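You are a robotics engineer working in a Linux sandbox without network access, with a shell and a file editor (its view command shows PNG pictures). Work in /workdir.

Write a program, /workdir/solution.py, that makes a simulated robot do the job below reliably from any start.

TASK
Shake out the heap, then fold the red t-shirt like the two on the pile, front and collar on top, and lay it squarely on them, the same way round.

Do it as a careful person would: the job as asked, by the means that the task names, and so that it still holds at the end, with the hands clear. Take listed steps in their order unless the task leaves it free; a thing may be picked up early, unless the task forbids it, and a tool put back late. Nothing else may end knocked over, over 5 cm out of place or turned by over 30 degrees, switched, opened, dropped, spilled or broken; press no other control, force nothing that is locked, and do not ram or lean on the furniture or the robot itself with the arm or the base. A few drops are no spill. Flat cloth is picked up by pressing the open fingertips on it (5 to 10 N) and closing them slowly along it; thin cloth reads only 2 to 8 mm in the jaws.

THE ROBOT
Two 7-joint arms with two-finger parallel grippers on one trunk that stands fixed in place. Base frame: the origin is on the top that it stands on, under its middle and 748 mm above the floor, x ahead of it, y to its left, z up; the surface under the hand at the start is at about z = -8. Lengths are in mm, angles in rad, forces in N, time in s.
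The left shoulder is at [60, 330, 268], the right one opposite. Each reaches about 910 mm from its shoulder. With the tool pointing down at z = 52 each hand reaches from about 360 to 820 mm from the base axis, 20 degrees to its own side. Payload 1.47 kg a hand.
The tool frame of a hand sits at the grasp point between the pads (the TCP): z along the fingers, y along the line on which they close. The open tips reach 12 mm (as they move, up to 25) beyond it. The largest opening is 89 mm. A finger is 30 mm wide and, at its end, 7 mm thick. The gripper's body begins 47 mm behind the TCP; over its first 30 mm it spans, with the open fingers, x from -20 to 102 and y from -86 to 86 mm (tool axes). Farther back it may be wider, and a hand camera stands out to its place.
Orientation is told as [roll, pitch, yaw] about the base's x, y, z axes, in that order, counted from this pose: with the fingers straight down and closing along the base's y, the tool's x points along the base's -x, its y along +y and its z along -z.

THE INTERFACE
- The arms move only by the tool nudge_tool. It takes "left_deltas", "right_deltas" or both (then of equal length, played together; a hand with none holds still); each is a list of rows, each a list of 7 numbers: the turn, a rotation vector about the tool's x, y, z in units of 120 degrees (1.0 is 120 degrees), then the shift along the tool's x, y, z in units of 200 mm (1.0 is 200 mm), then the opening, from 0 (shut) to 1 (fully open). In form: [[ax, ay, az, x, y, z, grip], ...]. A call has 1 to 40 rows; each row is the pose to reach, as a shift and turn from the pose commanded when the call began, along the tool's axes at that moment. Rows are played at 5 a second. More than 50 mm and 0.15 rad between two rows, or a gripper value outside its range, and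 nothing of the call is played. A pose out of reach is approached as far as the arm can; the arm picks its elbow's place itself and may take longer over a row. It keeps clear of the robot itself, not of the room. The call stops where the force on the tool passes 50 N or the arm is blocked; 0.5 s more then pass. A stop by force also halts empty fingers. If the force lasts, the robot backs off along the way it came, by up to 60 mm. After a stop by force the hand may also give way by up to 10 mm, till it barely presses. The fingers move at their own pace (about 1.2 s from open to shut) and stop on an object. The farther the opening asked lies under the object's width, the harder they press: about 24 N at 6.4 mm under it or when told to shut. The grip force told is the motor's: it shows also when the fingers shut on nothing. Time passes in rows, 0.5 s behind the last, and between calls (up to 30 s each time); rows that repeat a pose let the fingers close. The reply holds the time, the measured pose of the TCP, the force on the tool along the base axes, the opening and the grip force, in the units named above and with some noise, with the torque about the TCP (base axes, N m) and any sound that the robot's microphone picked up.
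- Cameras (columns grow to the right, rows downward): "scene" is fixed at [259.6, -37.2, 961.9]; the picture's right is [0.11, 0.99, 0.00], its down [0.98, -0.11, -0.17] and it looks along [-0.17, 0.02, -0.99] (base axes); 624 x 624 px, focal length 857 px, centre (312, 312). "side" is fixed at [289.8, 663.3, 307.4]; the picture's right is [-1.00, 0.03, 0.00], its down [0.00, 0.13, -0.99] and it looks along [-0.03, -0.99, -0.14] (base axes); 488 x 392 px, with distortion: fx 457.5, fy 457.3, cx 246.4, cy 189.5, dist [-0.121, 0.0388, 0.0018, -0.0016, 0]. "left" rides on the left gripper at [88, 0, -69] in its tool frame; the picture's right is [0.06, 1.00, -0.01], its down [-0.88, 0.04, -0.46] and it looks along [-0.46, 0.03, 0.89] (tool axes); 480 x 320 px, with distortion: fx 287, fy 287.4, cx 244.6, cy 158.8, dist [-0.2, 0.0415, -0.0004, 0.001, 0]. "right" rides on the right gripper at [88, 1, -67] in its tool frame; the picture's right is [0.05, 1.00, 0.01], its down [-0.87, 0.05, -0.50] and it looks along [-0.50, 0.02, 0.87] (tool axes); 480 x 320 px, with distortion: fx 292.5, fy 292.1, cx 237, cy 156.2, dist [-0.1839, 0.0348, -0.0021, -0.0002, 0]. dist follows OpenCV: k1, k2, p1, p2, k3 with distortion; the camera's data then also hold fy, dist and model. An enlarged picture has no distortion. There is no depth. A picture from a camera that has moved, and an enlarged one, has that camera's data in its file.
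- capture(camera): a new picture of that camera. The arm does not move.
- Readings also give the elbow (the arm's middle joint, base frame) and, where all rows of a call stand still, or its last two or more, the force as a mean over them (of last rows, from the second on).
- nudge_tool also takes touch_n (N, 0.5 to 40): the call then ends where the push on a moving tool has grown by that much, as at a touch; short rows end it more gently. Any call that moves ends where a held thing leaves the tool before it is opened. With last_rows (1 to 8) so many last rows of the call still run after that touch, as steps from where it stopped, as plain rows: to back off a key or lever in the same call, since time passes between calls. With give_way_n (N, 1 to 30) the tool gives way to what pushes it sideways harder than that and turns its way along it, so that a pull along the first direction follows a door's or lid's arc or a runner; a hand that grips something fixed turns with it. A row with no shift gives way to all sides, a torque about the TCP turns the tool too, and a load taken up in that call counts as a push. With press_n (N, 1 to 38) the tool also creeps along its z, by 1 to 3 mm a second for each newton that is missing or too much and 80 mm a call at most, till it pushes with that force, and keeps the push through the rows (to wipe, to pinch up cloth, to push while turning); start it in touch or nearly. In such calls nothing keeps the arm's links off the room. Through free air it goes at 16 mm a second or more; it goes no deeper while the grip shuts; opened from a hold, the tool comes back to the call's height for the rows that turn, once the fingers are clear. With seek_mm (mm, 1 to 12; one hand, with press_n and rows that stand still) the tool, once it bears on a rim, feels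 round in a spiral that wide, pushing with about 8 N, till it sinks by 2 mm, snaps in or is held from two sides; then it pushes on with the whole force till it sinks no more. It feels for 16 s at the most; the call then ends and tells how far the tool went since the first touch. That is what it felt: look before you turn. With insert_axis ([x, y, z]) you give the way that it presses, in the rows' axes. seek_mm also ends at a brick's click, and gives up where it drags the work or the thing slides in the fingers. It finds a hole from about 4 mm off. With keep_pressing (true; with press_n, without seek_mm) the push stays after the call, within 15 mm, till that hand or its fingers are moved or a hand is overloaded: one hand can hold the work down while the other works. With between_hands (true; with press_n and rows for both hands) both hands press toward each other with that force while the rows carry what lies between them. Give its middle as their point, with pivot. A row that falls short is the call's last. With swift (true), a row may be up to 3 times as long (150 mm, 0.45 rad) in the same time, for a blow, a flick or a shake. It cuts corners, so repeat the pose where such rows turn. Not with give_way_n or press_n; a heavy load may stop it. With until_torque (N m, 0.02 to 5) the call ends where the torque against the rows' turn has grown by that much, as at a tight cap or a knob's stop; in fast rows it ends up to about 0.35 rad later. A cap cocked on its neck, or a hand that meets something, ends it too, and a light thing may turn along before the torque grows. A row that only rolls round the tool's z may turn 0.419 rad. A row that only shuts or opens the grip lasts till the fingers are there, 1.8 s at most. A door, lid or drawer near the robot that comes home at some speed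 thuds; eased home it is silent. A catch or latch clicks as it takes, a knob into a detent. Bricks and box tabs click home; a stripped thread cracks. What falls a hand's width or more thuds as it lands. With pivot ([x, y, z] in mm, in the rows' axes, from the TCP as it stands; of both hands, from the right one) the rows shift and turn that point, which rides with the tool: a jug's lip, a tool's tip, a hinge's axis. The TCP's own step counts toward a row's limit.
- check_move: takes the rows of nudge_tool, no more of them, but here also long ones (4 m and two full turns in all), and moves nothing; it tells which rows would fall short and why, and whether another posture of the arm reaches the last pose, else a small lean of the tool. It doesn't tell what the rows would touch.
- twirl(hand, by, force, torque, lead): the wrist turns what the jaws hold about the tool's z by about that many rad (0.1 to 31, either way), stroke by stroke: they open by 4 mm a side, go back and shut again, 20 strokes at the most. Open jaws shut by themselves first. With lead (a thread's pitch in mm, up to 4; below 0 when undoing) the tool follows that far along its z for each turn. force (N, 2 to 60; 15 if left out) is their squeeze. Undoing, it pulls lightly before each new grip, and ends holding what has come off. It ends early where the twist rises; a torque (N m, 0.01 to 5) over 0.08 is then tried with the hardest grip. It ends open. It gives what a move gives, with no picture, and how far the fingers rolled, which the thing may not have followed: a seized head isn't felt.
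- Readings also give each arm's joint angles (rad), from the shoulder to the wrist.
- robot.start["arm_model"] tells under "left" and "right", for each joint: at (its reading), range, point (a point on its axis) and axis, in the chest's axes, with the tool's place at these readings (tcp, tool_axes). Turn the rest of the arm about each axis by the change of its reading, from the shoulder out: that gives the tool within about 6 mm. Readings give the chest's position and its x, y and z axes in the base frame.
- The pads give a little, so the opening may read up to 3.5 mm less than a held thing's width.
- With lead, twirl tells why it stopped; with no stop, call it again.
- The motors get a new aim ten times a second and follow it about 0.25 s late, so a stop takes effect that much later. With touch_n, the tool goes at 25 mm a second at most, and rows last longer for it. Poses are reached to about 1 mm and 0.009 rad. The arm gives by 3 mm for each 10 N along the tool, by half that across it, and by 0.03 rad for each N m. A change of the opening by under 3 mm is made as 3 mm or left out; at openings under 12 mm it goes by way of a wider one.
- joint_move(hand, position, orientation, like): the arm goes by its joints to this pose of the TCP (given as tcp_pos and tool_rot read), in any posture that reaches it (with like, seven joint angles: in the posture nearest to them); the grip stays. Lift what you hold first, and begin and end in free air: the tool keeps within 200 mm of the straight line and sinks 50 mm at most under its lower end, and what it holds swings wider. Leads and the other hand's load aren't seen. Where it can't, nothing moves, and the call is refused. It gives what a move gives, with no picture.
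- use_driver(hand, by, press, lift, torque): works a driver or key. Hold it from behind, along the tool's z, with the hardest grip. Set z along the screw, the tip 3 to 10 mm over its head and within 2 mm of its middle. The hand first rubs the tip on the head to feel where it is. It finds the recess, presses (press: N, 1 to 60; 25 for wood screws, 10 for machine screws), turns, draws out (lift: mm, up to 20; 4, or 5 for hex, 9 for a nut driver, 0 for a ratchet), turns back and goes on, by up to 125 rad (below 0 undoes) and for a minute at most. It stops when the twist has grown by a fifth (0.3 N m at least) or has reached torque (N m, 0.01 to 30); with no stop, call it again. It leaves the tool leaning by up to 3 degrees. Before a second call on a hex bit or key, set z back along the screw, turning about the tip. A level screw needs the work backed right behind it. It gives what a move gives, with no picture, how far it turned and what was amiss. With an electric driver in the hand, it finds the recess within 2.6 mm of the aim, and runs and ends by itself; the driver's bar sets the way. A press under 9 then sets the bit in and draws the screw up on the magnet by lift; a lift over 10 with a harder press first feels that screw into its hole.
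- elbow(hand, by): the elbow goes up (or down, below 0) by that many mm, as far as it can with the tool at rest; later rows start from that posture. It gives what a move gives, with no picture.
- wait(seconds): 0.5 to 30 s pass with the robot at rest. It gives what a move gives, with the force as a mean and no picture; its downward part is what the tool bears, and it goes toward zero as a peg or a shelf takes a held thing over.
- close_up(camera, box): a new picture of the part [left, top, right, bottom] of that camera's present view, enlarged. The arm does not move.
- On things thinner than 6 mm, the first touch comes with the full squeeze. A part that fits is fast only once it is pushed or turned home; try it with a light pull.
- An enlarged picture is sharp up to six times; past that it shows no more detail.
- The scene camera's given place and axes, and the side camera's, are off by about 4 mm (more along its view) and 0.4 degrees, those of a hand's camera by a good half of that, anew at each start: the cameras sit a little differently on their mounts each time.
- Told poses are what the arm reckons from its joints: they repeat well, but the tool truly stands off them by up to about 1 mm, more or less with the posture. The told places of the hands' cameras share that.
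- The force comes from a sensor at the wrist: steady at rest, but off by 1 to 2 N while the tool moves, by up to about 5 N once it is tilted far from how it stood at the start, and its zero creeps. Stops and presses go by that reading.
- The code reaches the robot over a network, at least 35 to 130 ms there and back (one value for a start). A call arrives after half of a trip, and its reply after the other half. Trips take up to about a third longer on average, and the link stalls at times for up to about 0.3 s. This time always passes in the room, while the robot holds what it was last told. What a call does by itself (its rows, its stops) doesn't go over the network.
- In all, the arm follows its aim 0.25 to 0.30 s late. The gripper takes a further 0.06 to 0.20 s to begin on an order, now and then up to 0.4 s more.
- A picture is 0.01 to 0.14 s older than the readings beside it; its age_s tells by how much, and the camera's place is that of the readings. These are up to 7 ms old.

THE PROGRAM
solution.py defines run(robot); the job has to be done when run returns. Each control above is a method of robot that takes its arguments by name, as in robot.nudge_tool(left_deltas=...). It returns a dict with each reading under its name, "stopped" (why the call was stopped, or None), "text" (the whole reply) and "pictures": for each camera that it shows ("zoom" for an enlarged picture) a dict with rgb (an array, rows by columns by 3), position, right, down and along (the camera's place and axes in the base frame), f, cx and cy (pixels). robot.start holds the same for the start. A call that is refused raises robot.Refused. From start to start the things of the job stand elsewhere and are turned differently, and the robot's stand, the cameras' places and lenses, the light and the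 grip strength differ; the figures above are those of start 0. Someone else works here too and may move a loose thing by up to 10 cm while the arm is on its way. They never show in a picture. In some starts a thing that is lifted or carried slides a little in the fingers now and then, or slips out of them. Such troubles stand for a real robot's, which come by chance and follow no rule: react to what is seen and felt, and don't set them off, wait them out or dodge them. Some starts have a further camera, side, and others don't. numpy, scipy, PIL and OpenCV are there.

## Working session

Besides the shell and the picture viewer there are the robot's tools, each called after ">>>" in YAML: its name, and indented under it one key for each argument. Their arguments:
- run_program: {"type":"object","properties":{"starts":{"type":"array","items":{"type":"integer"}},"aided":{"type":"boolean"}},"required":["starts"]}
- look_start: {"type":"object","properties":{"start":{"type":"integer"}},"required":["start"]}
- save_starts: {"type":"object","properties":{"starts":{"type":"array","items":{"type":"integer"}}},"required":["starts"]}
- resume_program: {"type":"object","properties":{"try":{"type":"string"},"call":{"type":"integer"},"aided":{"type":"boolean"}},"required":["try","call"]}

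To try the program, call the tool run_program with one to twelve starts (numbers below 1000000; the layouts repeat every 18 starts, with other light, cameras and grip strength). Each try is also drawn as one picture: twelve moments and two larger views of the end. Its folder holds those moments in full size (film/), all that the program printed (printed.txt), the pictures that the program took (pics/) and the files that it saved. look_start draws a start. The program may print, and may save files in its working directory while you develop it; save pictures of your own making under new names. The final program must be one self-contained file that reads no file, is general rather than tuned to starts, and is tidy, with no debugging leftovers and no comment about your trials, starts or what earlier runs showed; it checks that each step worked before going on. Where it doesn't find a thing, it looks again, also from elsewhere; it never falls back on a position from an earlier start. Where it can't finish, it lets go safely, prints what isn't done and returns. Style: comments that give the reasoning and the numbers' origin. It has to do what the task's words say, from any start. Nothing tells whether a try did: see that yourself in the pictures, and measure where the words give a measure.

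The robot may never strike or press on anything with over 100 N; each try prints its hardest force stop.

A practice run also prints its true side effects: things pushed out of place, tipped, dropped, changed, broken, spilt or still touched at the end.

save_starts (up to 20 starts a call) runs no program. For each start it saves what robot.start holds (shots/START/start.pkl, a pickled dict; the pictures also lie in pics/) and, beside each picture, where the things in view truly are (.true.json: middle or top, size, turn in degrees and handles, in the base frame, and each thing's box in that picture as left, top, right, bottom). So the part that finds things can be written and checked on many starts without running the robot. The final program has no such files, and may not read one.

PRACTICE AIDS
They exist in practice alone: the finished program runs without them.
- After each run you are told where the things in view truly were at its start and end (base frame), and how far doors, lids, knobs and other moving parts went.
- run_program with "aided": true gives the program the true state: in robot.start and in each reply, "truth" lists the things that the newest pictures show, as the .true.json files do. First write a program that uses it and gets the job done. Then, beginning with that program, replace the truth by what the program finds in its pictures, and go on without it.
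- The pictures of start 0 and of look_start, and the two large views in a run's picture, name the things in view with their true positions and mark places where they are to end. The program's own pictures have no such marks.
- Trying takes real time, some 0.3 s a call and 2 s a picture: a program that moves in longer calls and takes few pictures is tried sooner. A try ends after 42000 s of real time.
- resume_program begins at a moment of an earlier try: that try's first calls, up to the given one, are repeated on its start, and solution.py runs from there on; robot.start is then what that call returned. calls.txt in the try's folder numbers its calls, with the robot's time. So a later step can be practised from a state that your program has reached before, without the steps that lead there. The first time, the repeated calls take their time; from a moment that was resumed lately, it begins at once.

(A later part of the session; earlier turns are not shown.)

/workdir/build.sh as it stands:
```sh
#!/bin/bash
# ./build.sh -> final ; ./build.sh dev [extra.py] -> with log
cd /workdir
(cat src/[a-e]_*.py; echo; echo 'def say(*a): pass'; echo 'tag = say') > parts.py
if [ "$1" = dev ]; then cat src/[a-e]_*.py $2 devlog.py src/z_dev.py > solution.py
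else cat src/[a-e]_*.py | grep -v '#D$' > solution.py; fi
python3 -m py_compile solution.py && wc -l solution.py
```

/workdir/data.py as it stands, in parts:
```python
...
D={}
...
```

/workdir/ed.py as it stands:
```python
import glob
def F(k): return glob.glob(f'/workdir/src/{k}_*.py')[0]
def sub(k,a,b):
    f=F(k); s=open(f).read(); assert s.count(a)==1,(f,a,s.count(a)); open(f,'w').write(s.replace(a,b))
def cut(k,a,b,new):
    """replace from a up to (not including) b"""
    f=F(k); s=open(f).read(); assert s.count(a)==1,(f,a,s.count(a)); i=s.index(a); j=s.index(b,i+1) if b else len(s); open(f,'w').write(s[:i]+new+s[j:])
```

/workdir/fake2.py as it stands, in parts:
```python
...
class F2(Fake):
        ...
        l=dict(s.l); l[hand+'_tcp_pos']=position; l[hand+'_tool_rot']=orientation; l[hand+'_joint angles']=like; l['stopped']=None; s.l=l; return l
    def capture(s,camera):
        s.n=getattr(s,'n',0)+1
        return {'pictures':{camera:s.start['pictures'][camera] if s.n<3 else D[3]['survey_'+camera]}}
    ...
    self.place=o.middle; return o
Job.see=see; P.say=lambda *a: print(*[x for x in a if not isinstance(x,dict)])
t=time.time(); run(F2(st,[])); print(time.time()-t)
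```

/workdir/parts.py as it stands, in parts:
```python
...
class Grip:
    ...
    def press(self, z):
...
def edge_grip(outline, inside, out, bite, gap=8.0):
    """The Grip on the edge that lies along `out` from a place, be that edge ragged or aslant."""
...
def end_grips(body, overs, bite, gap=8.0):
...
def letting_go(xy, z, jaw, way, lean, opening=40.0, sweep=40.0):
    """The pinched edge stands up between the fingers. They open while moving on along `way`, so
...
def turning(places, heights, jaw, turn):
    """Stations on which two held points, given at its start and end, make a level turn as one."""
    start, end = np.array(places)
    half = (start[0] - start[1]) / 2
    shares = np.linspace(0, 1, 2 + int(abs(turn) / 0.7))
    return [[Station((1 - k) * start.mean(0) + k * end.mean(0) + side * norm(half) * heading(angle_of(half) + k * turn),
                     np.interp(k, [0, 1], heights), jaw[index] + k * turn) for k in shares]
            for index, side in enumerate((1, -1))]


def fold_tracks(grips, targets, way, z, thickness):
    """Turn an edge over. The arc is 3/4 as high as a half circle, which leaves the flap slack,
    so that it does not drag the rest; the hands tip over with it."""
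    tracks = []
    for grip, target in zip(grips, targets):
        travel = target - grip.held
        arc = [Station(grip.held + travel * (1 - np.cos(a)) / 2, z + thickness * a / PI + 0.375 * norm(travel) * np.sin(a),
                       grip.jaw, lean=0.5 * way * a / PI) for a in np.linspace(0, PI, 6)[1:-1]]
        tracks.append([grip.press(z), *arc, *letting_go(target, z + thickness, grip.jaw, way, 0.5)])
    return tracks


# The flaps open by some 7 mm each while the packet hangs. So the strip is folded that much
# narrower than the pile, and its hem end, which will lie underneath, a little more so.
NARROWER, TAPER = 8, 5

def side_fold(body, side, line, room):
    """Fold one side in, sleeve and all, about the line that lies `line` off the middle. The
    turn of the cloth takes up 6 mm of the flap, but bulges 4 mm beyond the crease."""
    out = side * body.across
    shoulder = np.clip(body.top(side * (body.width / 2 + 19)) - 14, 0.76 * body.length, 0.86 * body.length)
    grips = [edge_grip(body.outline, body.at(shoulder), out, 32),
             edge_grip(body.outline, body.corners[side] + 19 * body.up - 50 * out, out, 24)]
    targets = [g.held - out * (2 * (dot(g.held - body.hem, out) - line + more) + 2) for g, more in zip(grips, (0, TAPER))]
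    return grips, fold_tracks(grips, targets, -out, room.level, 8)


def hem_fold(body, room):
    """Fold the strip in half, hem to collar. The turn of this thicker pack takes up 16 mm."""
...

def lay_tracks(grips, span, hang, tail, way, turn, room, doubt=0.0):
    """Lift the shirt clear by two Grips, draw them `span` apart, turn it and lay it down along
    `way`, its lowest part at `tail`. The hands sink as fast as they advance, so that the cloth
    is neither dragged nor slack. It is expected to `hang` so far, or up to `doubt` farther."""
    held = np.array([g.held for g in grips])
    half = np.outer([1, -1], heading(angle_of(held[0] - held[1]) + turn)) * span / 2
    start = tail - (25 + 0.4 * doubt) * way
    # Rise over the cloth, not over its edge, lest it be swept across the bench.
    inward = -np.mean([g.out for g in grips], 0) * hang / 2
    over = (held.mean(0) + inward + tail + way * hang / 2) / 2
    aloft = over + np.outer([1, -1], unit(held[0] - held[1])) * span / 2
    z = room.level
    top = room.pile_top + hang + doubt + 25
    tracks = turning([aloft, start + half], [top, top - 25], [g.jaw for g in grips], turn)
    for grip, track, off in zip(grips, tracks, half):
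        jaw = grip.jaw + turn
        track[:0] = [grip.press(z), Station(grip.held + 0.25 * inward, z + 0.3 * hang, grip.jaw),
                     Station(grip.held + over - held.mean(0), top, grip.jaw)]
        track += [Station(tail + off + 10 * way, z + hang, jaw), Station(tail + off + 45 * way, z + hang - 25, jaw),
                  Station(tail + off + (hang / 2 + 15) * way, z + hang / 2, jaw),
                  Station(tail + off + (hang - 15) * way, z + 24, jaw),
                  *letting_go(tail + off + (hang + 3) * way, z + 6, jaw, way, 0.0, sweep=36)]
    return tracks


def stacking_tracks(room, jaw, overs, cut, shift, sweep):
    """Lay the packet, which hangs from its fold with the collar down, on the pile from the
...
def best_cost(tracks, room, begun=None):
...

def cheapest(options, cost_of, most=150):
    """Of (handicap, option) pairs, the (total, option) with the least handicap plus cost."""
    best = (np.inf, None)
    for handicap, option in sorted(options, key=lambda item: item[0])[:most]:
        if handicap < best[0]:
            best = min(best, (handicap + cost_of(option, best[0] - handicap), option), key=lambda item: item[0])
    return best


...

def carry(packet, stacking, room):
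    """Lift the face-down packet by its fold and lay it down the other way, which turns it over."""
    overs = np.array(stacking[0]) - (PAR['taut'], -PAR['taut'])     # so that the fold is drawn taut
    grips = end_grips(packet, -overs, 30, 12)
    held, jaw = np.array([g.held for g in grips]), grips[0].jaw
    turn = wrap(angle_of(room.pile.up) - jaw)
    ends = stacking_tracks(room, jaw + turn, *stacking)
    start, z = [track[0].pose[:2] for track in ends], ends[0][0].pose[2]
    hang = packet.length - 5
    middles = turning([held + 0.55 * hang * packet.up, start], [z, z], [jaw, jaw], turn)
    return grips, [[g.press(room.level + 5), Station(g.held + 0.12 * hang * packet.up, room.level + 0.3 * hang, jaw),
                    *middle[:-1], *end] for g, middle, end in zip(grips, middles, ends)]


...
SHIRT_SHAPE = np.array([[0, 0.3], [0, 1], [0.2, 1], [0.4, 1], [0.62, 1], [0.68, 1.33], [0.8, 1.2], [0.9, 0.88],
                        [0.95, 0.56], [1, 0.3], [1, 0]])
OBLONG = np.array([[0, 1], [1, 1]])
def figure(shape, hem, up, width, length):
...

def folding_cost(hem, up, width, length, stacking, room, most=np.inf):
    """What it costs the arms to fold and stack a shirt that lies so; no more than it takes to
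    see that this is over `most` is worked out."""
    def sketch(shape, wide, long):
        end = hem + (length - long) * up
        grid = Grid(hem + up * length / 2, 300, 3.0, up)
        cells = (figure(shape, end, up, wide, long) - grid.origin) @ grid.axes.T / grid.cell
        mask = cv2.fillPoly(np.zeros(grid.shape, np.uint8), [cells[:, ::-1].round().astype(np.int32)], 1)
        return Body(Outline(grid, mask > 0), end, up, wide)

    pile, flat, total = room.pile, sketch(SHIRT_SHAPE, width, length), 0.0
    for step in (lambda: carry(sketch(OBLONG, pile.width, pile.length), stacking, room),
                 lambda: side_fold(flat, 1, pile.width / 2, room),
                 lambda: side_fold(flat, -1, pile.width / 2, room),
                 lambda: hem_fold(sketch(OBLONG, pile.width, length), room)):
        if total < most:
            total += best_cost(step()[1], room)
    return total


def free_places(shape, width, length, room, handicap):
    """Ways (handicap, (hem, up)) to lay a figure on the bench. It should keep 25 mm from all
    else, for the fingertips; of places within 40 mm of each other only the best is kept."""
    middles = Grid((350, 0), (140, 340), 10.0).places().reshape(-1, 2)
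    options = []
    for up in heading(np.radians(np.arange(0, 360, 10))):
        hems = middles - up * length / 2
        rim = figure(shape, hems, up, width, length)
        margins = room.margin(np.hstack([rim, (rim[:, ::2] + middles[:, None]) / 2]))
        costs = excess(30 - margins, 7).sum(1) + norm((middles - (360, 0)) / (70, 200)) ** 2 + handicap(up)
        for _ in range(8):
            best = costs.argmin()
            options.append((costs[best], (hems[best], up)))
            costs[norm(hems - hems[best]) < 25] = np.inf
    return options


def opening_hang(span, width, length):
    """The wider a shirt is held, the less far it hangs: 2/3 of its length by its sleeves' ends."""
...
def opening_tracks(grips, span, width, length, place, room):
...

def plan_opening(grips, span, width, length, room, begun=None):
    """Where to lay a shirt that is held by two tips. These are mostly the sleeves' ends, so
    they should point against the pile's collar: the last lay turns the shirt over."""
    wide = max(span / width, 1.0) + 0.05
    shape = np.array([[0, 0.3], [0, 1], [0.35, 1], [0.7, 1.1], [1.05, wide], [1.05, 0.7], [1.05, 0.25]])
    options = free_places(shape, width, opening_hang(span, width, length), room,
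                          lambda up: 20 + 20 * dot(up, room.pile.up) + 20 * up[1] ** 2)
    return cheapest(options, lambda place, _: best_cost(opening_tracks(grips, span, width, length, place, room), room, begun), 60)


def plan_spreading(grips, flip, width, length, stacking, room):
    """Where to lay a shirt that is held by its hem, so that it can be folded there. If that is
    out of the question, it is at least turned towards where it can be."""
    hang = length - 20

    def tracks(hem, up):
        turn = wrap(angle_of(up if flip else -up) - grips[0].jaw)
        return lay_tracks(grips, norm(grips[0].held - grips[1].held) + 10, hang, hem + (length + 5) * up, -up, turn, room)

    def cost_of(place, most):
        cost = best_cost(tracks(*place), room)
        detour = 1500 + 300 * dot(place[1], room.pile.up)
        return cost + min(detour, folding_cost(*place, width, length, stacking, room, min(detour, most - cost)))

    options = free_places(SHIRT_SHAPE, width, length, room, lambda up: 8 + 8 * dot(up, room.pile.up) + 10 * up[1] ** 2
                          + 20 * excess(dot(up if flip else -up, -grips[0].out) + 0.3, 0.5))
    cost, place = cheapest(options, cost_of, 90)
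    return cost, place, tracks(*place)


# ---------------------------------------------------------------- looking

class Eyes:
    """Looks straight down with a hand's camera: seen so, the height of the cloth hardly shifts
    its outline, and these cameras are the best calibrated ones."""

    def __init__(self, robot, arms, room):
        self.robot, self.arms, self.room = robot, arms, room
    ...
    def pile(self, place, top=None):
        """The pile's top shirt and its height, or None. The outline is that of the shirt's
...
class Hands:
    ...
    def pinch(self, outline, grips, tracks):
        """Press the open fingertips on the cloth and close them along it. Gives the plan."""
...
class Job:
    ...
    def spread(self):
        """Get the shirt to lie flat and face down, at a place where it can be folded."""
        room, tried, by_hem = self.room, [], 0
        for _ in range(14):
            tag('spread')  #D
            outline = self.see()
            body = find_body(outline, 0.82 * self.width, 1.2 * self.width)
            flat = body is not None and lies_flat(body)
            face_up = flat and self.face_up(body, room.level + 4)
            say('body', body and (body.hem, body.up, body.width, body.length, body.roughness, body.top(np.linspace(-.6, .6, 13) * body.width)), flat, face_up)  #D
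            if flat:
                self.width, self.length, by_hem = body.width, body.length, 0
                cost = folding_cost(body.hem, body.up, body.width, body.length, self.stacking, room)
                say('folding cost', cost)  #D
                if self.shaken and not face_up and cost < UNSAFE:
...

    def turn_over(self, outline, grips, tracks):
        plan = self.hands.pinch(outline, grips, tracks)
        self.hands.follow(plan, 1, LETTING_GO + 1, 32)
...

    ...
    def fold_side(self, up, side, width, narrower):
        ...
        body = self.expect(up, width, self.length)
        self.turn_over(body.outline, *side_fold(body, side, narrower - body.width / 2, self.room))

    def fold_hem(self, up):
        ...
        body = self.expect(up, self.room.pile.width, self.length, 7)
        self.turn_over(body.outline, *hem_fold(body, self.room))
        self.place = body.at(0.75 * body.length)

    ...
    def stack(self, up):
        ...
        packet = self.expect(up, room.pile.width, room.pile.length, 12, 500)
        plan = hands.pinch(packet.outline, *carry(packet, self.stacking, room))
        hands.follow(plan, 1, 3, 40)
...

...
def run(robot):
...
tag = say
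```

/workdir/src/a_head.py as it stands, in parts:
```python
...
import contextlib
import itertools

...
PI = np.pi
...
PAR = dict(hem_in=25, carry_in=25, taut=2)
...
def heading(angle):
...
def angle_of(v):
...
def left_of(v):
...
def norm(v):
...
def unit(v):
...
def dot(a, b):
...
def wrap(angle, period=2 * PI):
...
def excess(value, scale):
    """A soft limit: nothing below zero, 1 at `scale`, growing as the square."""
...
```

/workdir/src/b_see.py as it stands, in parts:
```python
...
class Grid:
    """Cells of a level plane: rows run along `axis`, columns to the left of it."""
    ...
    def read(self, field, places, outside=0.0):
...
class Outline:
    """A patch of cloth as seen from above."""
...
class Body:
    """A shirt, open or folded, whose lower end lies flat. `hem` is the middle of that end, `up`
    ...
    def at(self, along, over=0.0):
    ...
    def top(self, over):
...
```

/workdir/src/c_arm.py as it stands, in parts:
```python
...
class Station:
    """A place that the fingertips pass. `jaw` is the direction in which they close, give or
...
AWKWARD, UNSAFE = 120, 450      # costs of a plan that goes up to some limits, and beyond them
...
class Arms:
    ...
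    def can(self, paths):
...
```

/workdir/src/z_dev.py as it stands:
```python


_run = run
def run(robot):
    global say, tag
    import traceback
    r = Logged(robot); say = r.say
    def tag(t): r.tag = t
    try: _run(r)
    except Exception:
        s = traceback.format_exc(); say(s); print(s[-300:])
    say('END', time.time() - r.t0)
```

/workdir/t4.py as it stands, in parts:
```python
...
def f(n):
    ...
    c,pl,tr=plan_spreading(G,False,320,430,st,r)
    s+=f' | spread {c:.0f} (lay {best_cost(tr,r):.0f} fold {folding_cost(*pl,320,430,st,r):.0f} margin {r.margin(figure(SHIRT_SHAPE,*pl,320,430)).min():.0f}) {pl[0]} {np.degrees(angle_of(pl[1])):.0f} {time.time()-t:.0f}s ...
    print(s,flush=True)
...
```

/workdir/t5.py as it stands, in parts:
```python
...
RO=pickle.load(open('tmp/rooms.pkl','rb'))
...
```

```bash
cd /workdir && OMP_NUM_THREADS=1 python3 - <<'EOF' 2>&1 | head -24 | cut -c1-130
from t5 import *; import cProfile,pstats
r=RO[11]; st=((64,-64),0,0,46)
cProfile.run('for i in range(10): folding_cost(np.array([560,-90.]),heading(3.7),320,430,st,r)','tmp/p')
pstats.Stats('tmp/p').strip_dirs().sort_stats('cumtime').print_stats(18)
EOF
```

```text
Mon Jan  4 10:36:19 2027    tmp/p

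         3948803 function calls in 4.904 seconds

   Ordered by: cumulative time
   List reduced from 208 to 18 due to restriction <18>

   ncalls  tottime  percall  cumtime  percall filename:lineno(function)
        1    0.000    0.000    4.904    4.904 {built-in method builtins.exec}
        1    0.000    0.000    4.904    4.904 <string>:1(<module>)
       10    0.001    0.000    4.903    0.490 parts.py:1027(folding_cost)
       40    0.003    0.000    4.692    0.117 parts.py:980(best_cost)
       80    0.007    0.000    4.689    0.059 parts.py:621(plan_tracks)
       40    0.000    0.000    4.689    0.117 {built-in method builtins.next}
     2800    0.014    0.000    3.640    0.001 parts.py:586(choices)
     2800    0.027    0.000    3.599    0.001 parts.py:557(__init__)
     2800    0.425    0.000    3.054    0.001 parts.py:509(arm_shape)
       90    0.031    0.000    1.032    0.011 parts.py:599(smoothest)
    30800    0.302    0.000    1.024    0.000 numeric.py:1556(cross)
      840    0.005    0.000    0.883    0.001 parts.py:563(beside)
      840    0.095    0.000    0.868    0.001 parts.py:549(arms_gap)
     5140    0.712    0.000    0.795    0.000 parts.py:56(distances)
   120270    0.716    0.000    0.716    0.000 {method 'reduce' of 'numpy.ufunc' objects}
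    95510    0.177    0.000    0.673    0.000 numeric.py:1482(moveaxis)
```

```bash
cd /workdir && python3 - <<'EOF'
from ed import *
sub('a','import itertools','import heapq\nimport itertools')
sub('d','def fold_tracks(grips, targets, way, z, thickness):','def fold_tracks(grips, targets, way, z, thickness, sweep=40.0):')
cut('d','        travel = target - grip.held','# The flaps open','''        travel, jaw = target - grip.held, grip.jaw + wrap(angle_of(-way) - grip.jaw)
        arc = [Station(grip.held + travel * (1 - np.cos(a)) / 2, z + thickness * a / PI + 0.375 * norm(travel) * np.sin(a),
                       np.interp(a, [0, 0.6 * PI], [grip.jaw, jaw]), lean=0.5 * way * a / PI)
               for a in np.linspace(0, PI, 6)[1:-1]]
        tracks.append([grip.press(z), *arc, *letting_go(target, z + thickness, jaw, way, 0.5, sweep=sweep)])
    return tracks


''')
cut('d','def side_fold(','def lay_tracks','''def side_folds(body, side, line, room):
    """Ways to fold one side in, sleeve and all, about the line that lies `line` off the middle.
    The turn of the cloth takes up 6 mm of the flap, but bulges 4 mm beyond the crease. A hand
    that takes the hem's corner aslant can lean another way, and so reach farther."""
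    out = side * body.across
    shoulder = np.clip(body.top(side * (body.width / 2 + 19)) - 14, 0.76 * body.length, 0.86 * body.length)
    ways = []
    for slant in heading(np.array([0, 0.7, 1.3])):
        grips = [edge_grip(body.outline, body.at(shoulder), out, 32),
                 edge_grip(body.outline, body.corners[side] + 20 * (body.up - out), slant @ [out, -body.up], 24 / slant.max())]
        targets = [g.held - out * (2 * (dot(g.held - body.hem, out) - line + more) + 2) for g, more in zip(grips, (0, TAPER))]
        ways.append((50 * slant[1] ** 2, (grips, fold_tracks(grips, targets, -out, room.level, 8))))
    return ways


def hem_folds(body, room):
    """Ways to fold the strip in half, hem to collar. The turn of this pack takes up 10 mm."""
    grips = end_grips(body, np.array([1, -1]) * (body.width / 2 - PAR['hem_in']), 28)
    targets = [g.held + body.up * (body.length - 10 - 2 * dot(g.held - body.hem, body.up)) for g in grips]
    return [(40 - sweep, (grips, fold_tracks(grips, targets, body.up, room.level + 2, 18, sweep))) for sweep in (40, 22)]


''')
cut('d','def cheapest(','def carry(','''def cheapest(options, *costs, usual=0.0):
    """Of (handicap, option) pairs, the (total, option) with the least handicap plus costs. Costs
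    are worked out one by one, always for the option that leads. With each that is still unknown
    taken to be `usual`, a good option is followed up before all others have been begun."""
    queue = sorted((handicap + usual * len(costs), k, 0) for k, (handicap, _) in enumerate(options))
    while queue[0][2] < len(costs):
        total, k, done = queue[0]
        heapq.heapreplace(queue, (total - usual + costs[done](options[k][1]), k, done + 1))
    return queue[0][0], options[queue[0][1]][1]


def easiest(ways, room, stations=None):
    """The (cost, (grips, tracks)) of the best way to do a step, judged by its first `stations`."""
    return cheapest(ways, lambda way: best_cost([track[:stations] for track in way[1]], room))


def plan_stacking(room):
    """The least compromise with which both arms can lay a packet on the pile."""
    wide = room.pile.width / 2 - PAR['carry_in']
    options = [((a + b) / 3 + excess(cut, 7) + abs(shift) + (46 - sweep) / 3, ((wide - a, b - wide), cut, shift, sweep))
               for a, b, cut, shift, sweep in itertools.product((0, 18), (0, 18), (0, 14, 28), (0, 8, -8), (46, 34, 22))]
    return cheapest(options, lambda option: best_cost(stacking_tracks(room, angle_of(room.pile.up), *option), room))


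''')
sub('d','''def carry(packet, stacking, room):
    """Lift the''','''def carries(packet, stacking, room):
    """Lift the''')
sub('d','''    return grips, [[g.press(room.level + 5), Station(g.held + 0.12 * hang * packet.up, room.level + 0.3 * hang, jaw),
                    *middle[:-1], *end] for g, middle, end in zip(grips, middles, ends)]
''','''    tracks = [[g.press(room.level + 5), Station(g.held + 0.12 * hang * packet.up, room.level + 0.3 * hang, jaw),
               *middle[:-1], *end] for g, middle, end in zip(grips, middles, ends)]
    return [(0, (grips, tracks))]
''')
sub('d','2 + int(abs(turn) / 0.7))','2 + int(max(abs(turn) / 0.7, norm(end - start).max() / 220)))')
cut('d','def folding_cost(','def free_places','''def folding_costs(width, length, stacking, room, stations=None):
    """For each step of folding and stacking, a function that tells what it costs the arms if
    the shirt lies at a place (hem, up)."""
    def sketch(hem, up, shape, wide, long):
        end = hem + (length - long) * up
        grid = Grid(hem + up * length / 2, 250, 3.0, up)
        cells = (figure(shape, end, up, wide, long) - grid.origin) @ grid.axes.T / grid.cell
        mask = cv2.fillPoly(np.zeros(grid.shape, np.uint8), [cells[:, ::-1].round().astype(np.int32)], 1)
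        return Body(Outline(grid, mask > 0), end, up, wide)

    narrow = room.pile.width - NARROWER
    steps = (lambda place: hem_folds(sketch(*place, OBLONG, narrow, length), room),
             lambda place: side_folds(sketch(*place, SHIRT_SHAPE, width, length), 1, narrow / 2, room),
             lambda place: side_folds(sketch(*place, SHIRT_SHAPE, width, length), -1, narrow / 2, room),
             lambda place: carries(sketch(*place, OBLONG, narrow, length / 2), stacking, room))
    return [lambda place, step=step: easiest(step(place), room, stations)[0] for step in steps]


''')
sub('d','for _ in range(8):\n            best = costs.argmin()','for _ in range(20):\n            best = costs.argmin()')
sub('d','of places within 40 mm','of places within 25 mm')
sub('d','Grid((350, 0), (140, 340), 10.0)','Grid((360, 0), (140, 340), 10.0)')
cut('d','def plan_opening(',None,'''def plan_opening(grips, span, width, length, room, begun=None):
    """Where to lay a shirt that is held by two tips. These are mostly the sleeves' ends, so
    they should point against the pile's collar: the last lay turns the shirt over. Else it is
    laid the way the tips point, so that they do not fold back."""
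    ahead = unit(left_of(grips[0].held - grips[1].held))
    ahead *= np.sign(dot(ahead, grips[0].out + grips[1].out))
    wide = max(span / width, 1.0) + 0.05
    shape = np.array([[0, 0.3], [0, 1], [0.35, 1], [0.7, 1.1], [1.05, wide], [1.05, 0.7], [1.05, 0.25]])
    options = free_places(shape, width, opening_hang(span, width, length), room,
                          lambda up: 20 + 20 * dot(up, room.pile.up) + 20 * up[1] ** 2 + 25 * (dot(up, ahead) < 0))
    return cheapest(options, lambda place: best_cost(opening_tracks(grips, span, width, length, place, room), room, begun), usual=8)


def plan_spreading(grips, flip, width, length, stacking, room):
    """Where to lay a shirt that is held by its hem, so that it can be folded there. If the arms
    cannot turn it that far at once, it is turned as far as they can."""
    def tracks(hem, up):
        turn = wrap(angle_of(up if flip else -up) - grips[0].jaw)
        span = norm(grips[0].held - grips[1].held) + 10         # taut, so that the hem does not sag
        return lay_tracks(grips, span, length - 20, hem + (length + 5) * up, -up, turn, room)

    def laying(place):
        return best_cost(tracks(*place), room)

    places = free_places(SHIRT_SHAPE, width, length, room, lambda up: 8 + 8 * dot(up, room.pile.up) + 10 * up[1] ** 2)
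    pinching, folding = (folding_costs(width, length, stacking, room, stations) for stations in (1, None))
    # A turn of more than 110 degrees would cross the arms.
    near = [(handicap, (hem, up)) for handicap, (hem, up) in places if dot(up if flip else -up, grips[0].out) > -0.35]
    cost, place = cheapest(near, *pinching, laying, *folding, usual=10)
    if cost > UNSAFE:
        least, (_, goal) = cheapest(places, *pinching, *folding, usual=10)
        if least < cost - AWKWARD:
            cost, place = cheapest([(handicap + 100 * norm(up - goal), (hem, up)) for handicap, (hem, up) in near], laying, usual=8)
    return cost, place, tracks(*place)


''')
sub('e','cost = folding_cost(body.hem, body.up, body.width, body.length, self.stacking, room)','cost = max(step((body.hem, body.up)) for step in folding_costs(body.width, body.length, self.stacking, room))')
sub('e','''    def turn_over(self, outline, grips, tracks):
        plan = self.hands.pinch(outline, grips, tracks)''','''    def turn_over(self, outline, ways):
        plan = self.hands.pinch(outline, *easiest(ways, self.room)[1])''')
sub('e','*side_fold(','side_folds(');sub('e','*hem_fold(','hem_folds(');sub('e','*carry(packet, self.stacking, room)','*easiest(carries(packet, self.stacking, room), room)[1]')
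s=open('t4.py').read().replace("fold {folding_cost(*pl,320,430,st,r):.0f}","fold {np.array([f(pl) for f in folding_costs(320,430,st,r)])}");open('t4.py','w').write(s)
EOF
./build.sh dev; OMP_NUM_THREADS=1 python3 t4.py 11 10 6 9 8 1 0 4
```

```text
1606 solution.py
11 stack 28 [ 64. -64.] (0, 0, 46) | open 13 [ 530. -225.] -170 12s | spread 168 (lay 18 fold [43.  7. 11. 45.] margin 9) [440. -35.] -90 41s
10 stack 71 [ 45. -63.] (0, 0, 46) | open 23 [ 472. -280.] 180 27s | spread 295 (lay 36 fold [38. 23. 15. 83.] margin -14) [246.  -8.] -70 51s
6 stack 20 [ 63. -63.] (0, 0, 46) | open 28 [ 530. -275.] 170 20s | spread 132 (lay 8 fold [38. 12.  8. 31.] margin 6) [ 632. -237.] 170 43s
9 stack 42 [ 64. -64.] (0, 0, 22) | open 24 [167. 279.] -20 18s | spread 174 (lay 27 fold [37. 10. 11. 48.] margin 14) [232.  -6.] 60 39s
8 stack 8 [ 64. -64.] (0, 0, 46) | open 33 [160. 255.] -10 17s | spread 159 (lay 25 fold [39. 13. 11. 25.] margin 16) [388. 306.] -120 30s
1 stack 11 [ 64. -64.] (0, 0, 46) | open 21 [158.  10.] 0 24s | spread 105 (lay 15 fold [23. 10. 16. 18.] margin 63) [212. 216.] -60 41s
4 stack 18 [ 64. -64.] (0, 0, 46) | open 9 [ 530. -135.] -170 6s | spread 85 (lay 8 fold [34.  7.  7. 22.] margin 34) [ 612. -217.] 170 8s
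0 stack 45 [ 64. -64.] (0, 0, 46) | open 17 [ 520. -125.] -170 23s | spread 103 (lay 5 fold [23.  5.  7. 55.] margin 35) [495. 118.] -140 120s
```

View /workdir/tmp/a.png

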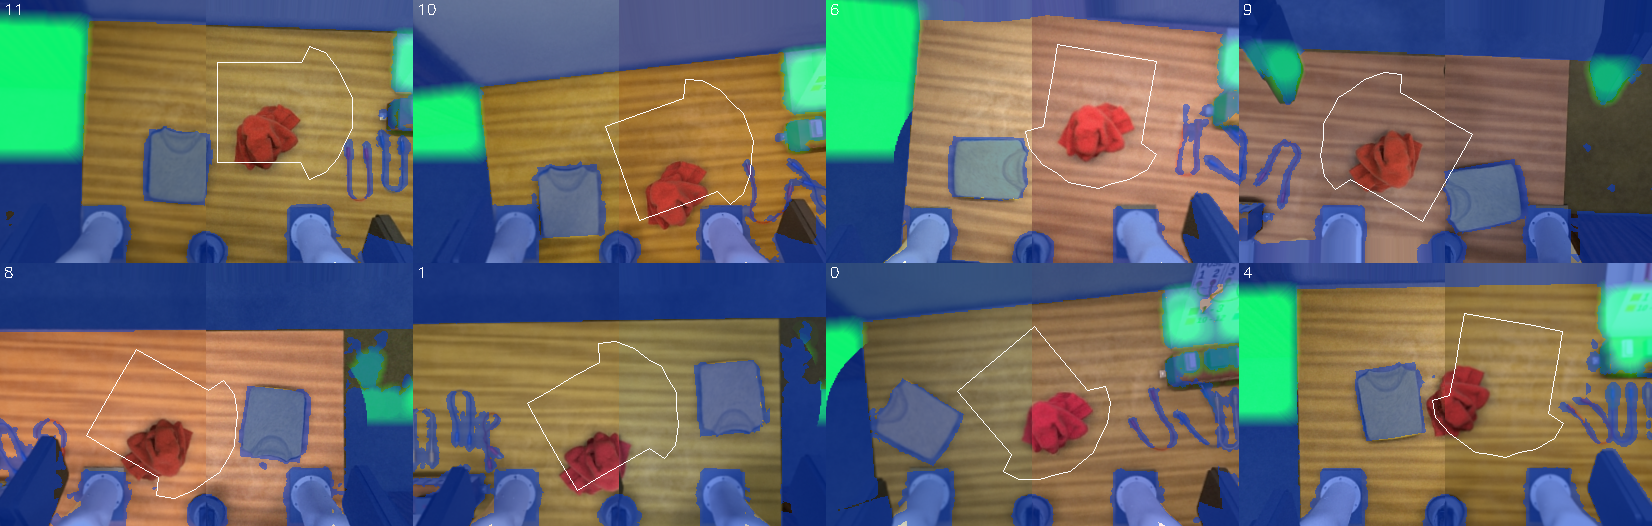

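```bash
cd /workdir && python3 - <<'EOF'
from ed import *
sub('e',"            tag('spread')  #D\n","            tag('spread')  #D\n            if _ > PAR['loops']: break  #D\n")
sub('a','taut=2)','taut=2, loops=4)')
sub('z',"    try: _run(r)","    k = int(robot.start['left_tcp_pos'][2] * 10 + .5); PAR['carry_in'] = (20, 30)[k % 2]; print(PAR['carry_in'])\n    try: _run(r)")
s=open('fake2.py').read().replace("    def capture(s,camera):","    def elbow(s,**k): print('elbow'); return s.l\n    def capture(s,camera):").replace("Job.see=see;","Job.see=see; P.drift=lambda *a:np.zeros(2);");open('fake2.py','w').write(s)
EOF
./build.sh dev; python3 fake2.py 2>&1 | grep -v -E "^drift|route" | cut -c1-100 | tail -22
```

```text
1608 solution.py
plan 8
span 503.66
body (array([478.5, -27.2]), array([-1. , -0.1]), np.float64(320.81932773109247), np.float64(282.5),
spreading False 77.20877085040352 (array([579.2, -80. ]), array([-1.,  0.]))
plan 5
neckline 1.5674539854927452 30
body (array([602.1, -58.5]), array([-1., -0.]), np.float64(320.8333333333333), np.float64(441.5), np
folding cost 29.124557077967253
expect 320.8333333333333 441.5 got [601.9 -58.7] [-1. -0.] 321.28571428571433 441.5 2.67385699193206
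plan 4
expect 246.63541666666666 441.5 got [602.1 -25.2] [-1.  0.] 251.08333333333334 441.5 2.0607677256969
plan 5
expect 180.4375 441.5 got [602.2 -60.3] [-1. -0.] 193.76470588235293 438.5 2.9103815887476845 2.0224
plan 28
expect 180.6875 222.5 got [380.9 -63. ] [-1. -0.] 195.0 214.5 3.1069031916827816 3.3999943281874323
plan 26
pile drift [0. 0.]
pile drift [0. 0.]
neckline 7.949345395322684 -3
edges [-18.  20.  21.  10.] size 200 224 turn -3.0 over 10 rough 7.7 True
The red shirt lies folded on the pile.
17.043229818344116
```

```bash
cd /workdir && wc -l src/* && cat build.sh
```

```text
   78 src/a_head.py
  366 src/b_see.py
  394 src/c_arm.py
  282 src/d_plan.py
  446 src/e_job.py
   13 src/z_dev.py
 1579 total
#!/bin/bash
# ./build.sh -> final ; ./build.sh dev [extra.py] -> with log
cd /workdir
(cat src/[a-e]_*.py; echo; echo 'def say(*a): pass'; echo 'tag = say') > parts.py
if [ "$1" = dev ]; then cat src/[a-e]_*.py $2 devlog.py src/z_dev.py > solution.py
else cat src/[a-e]_*.py | grep -v '#D$' > solution.py; fi
python3 -m py_compile solution.py && wc -l solution.py
```

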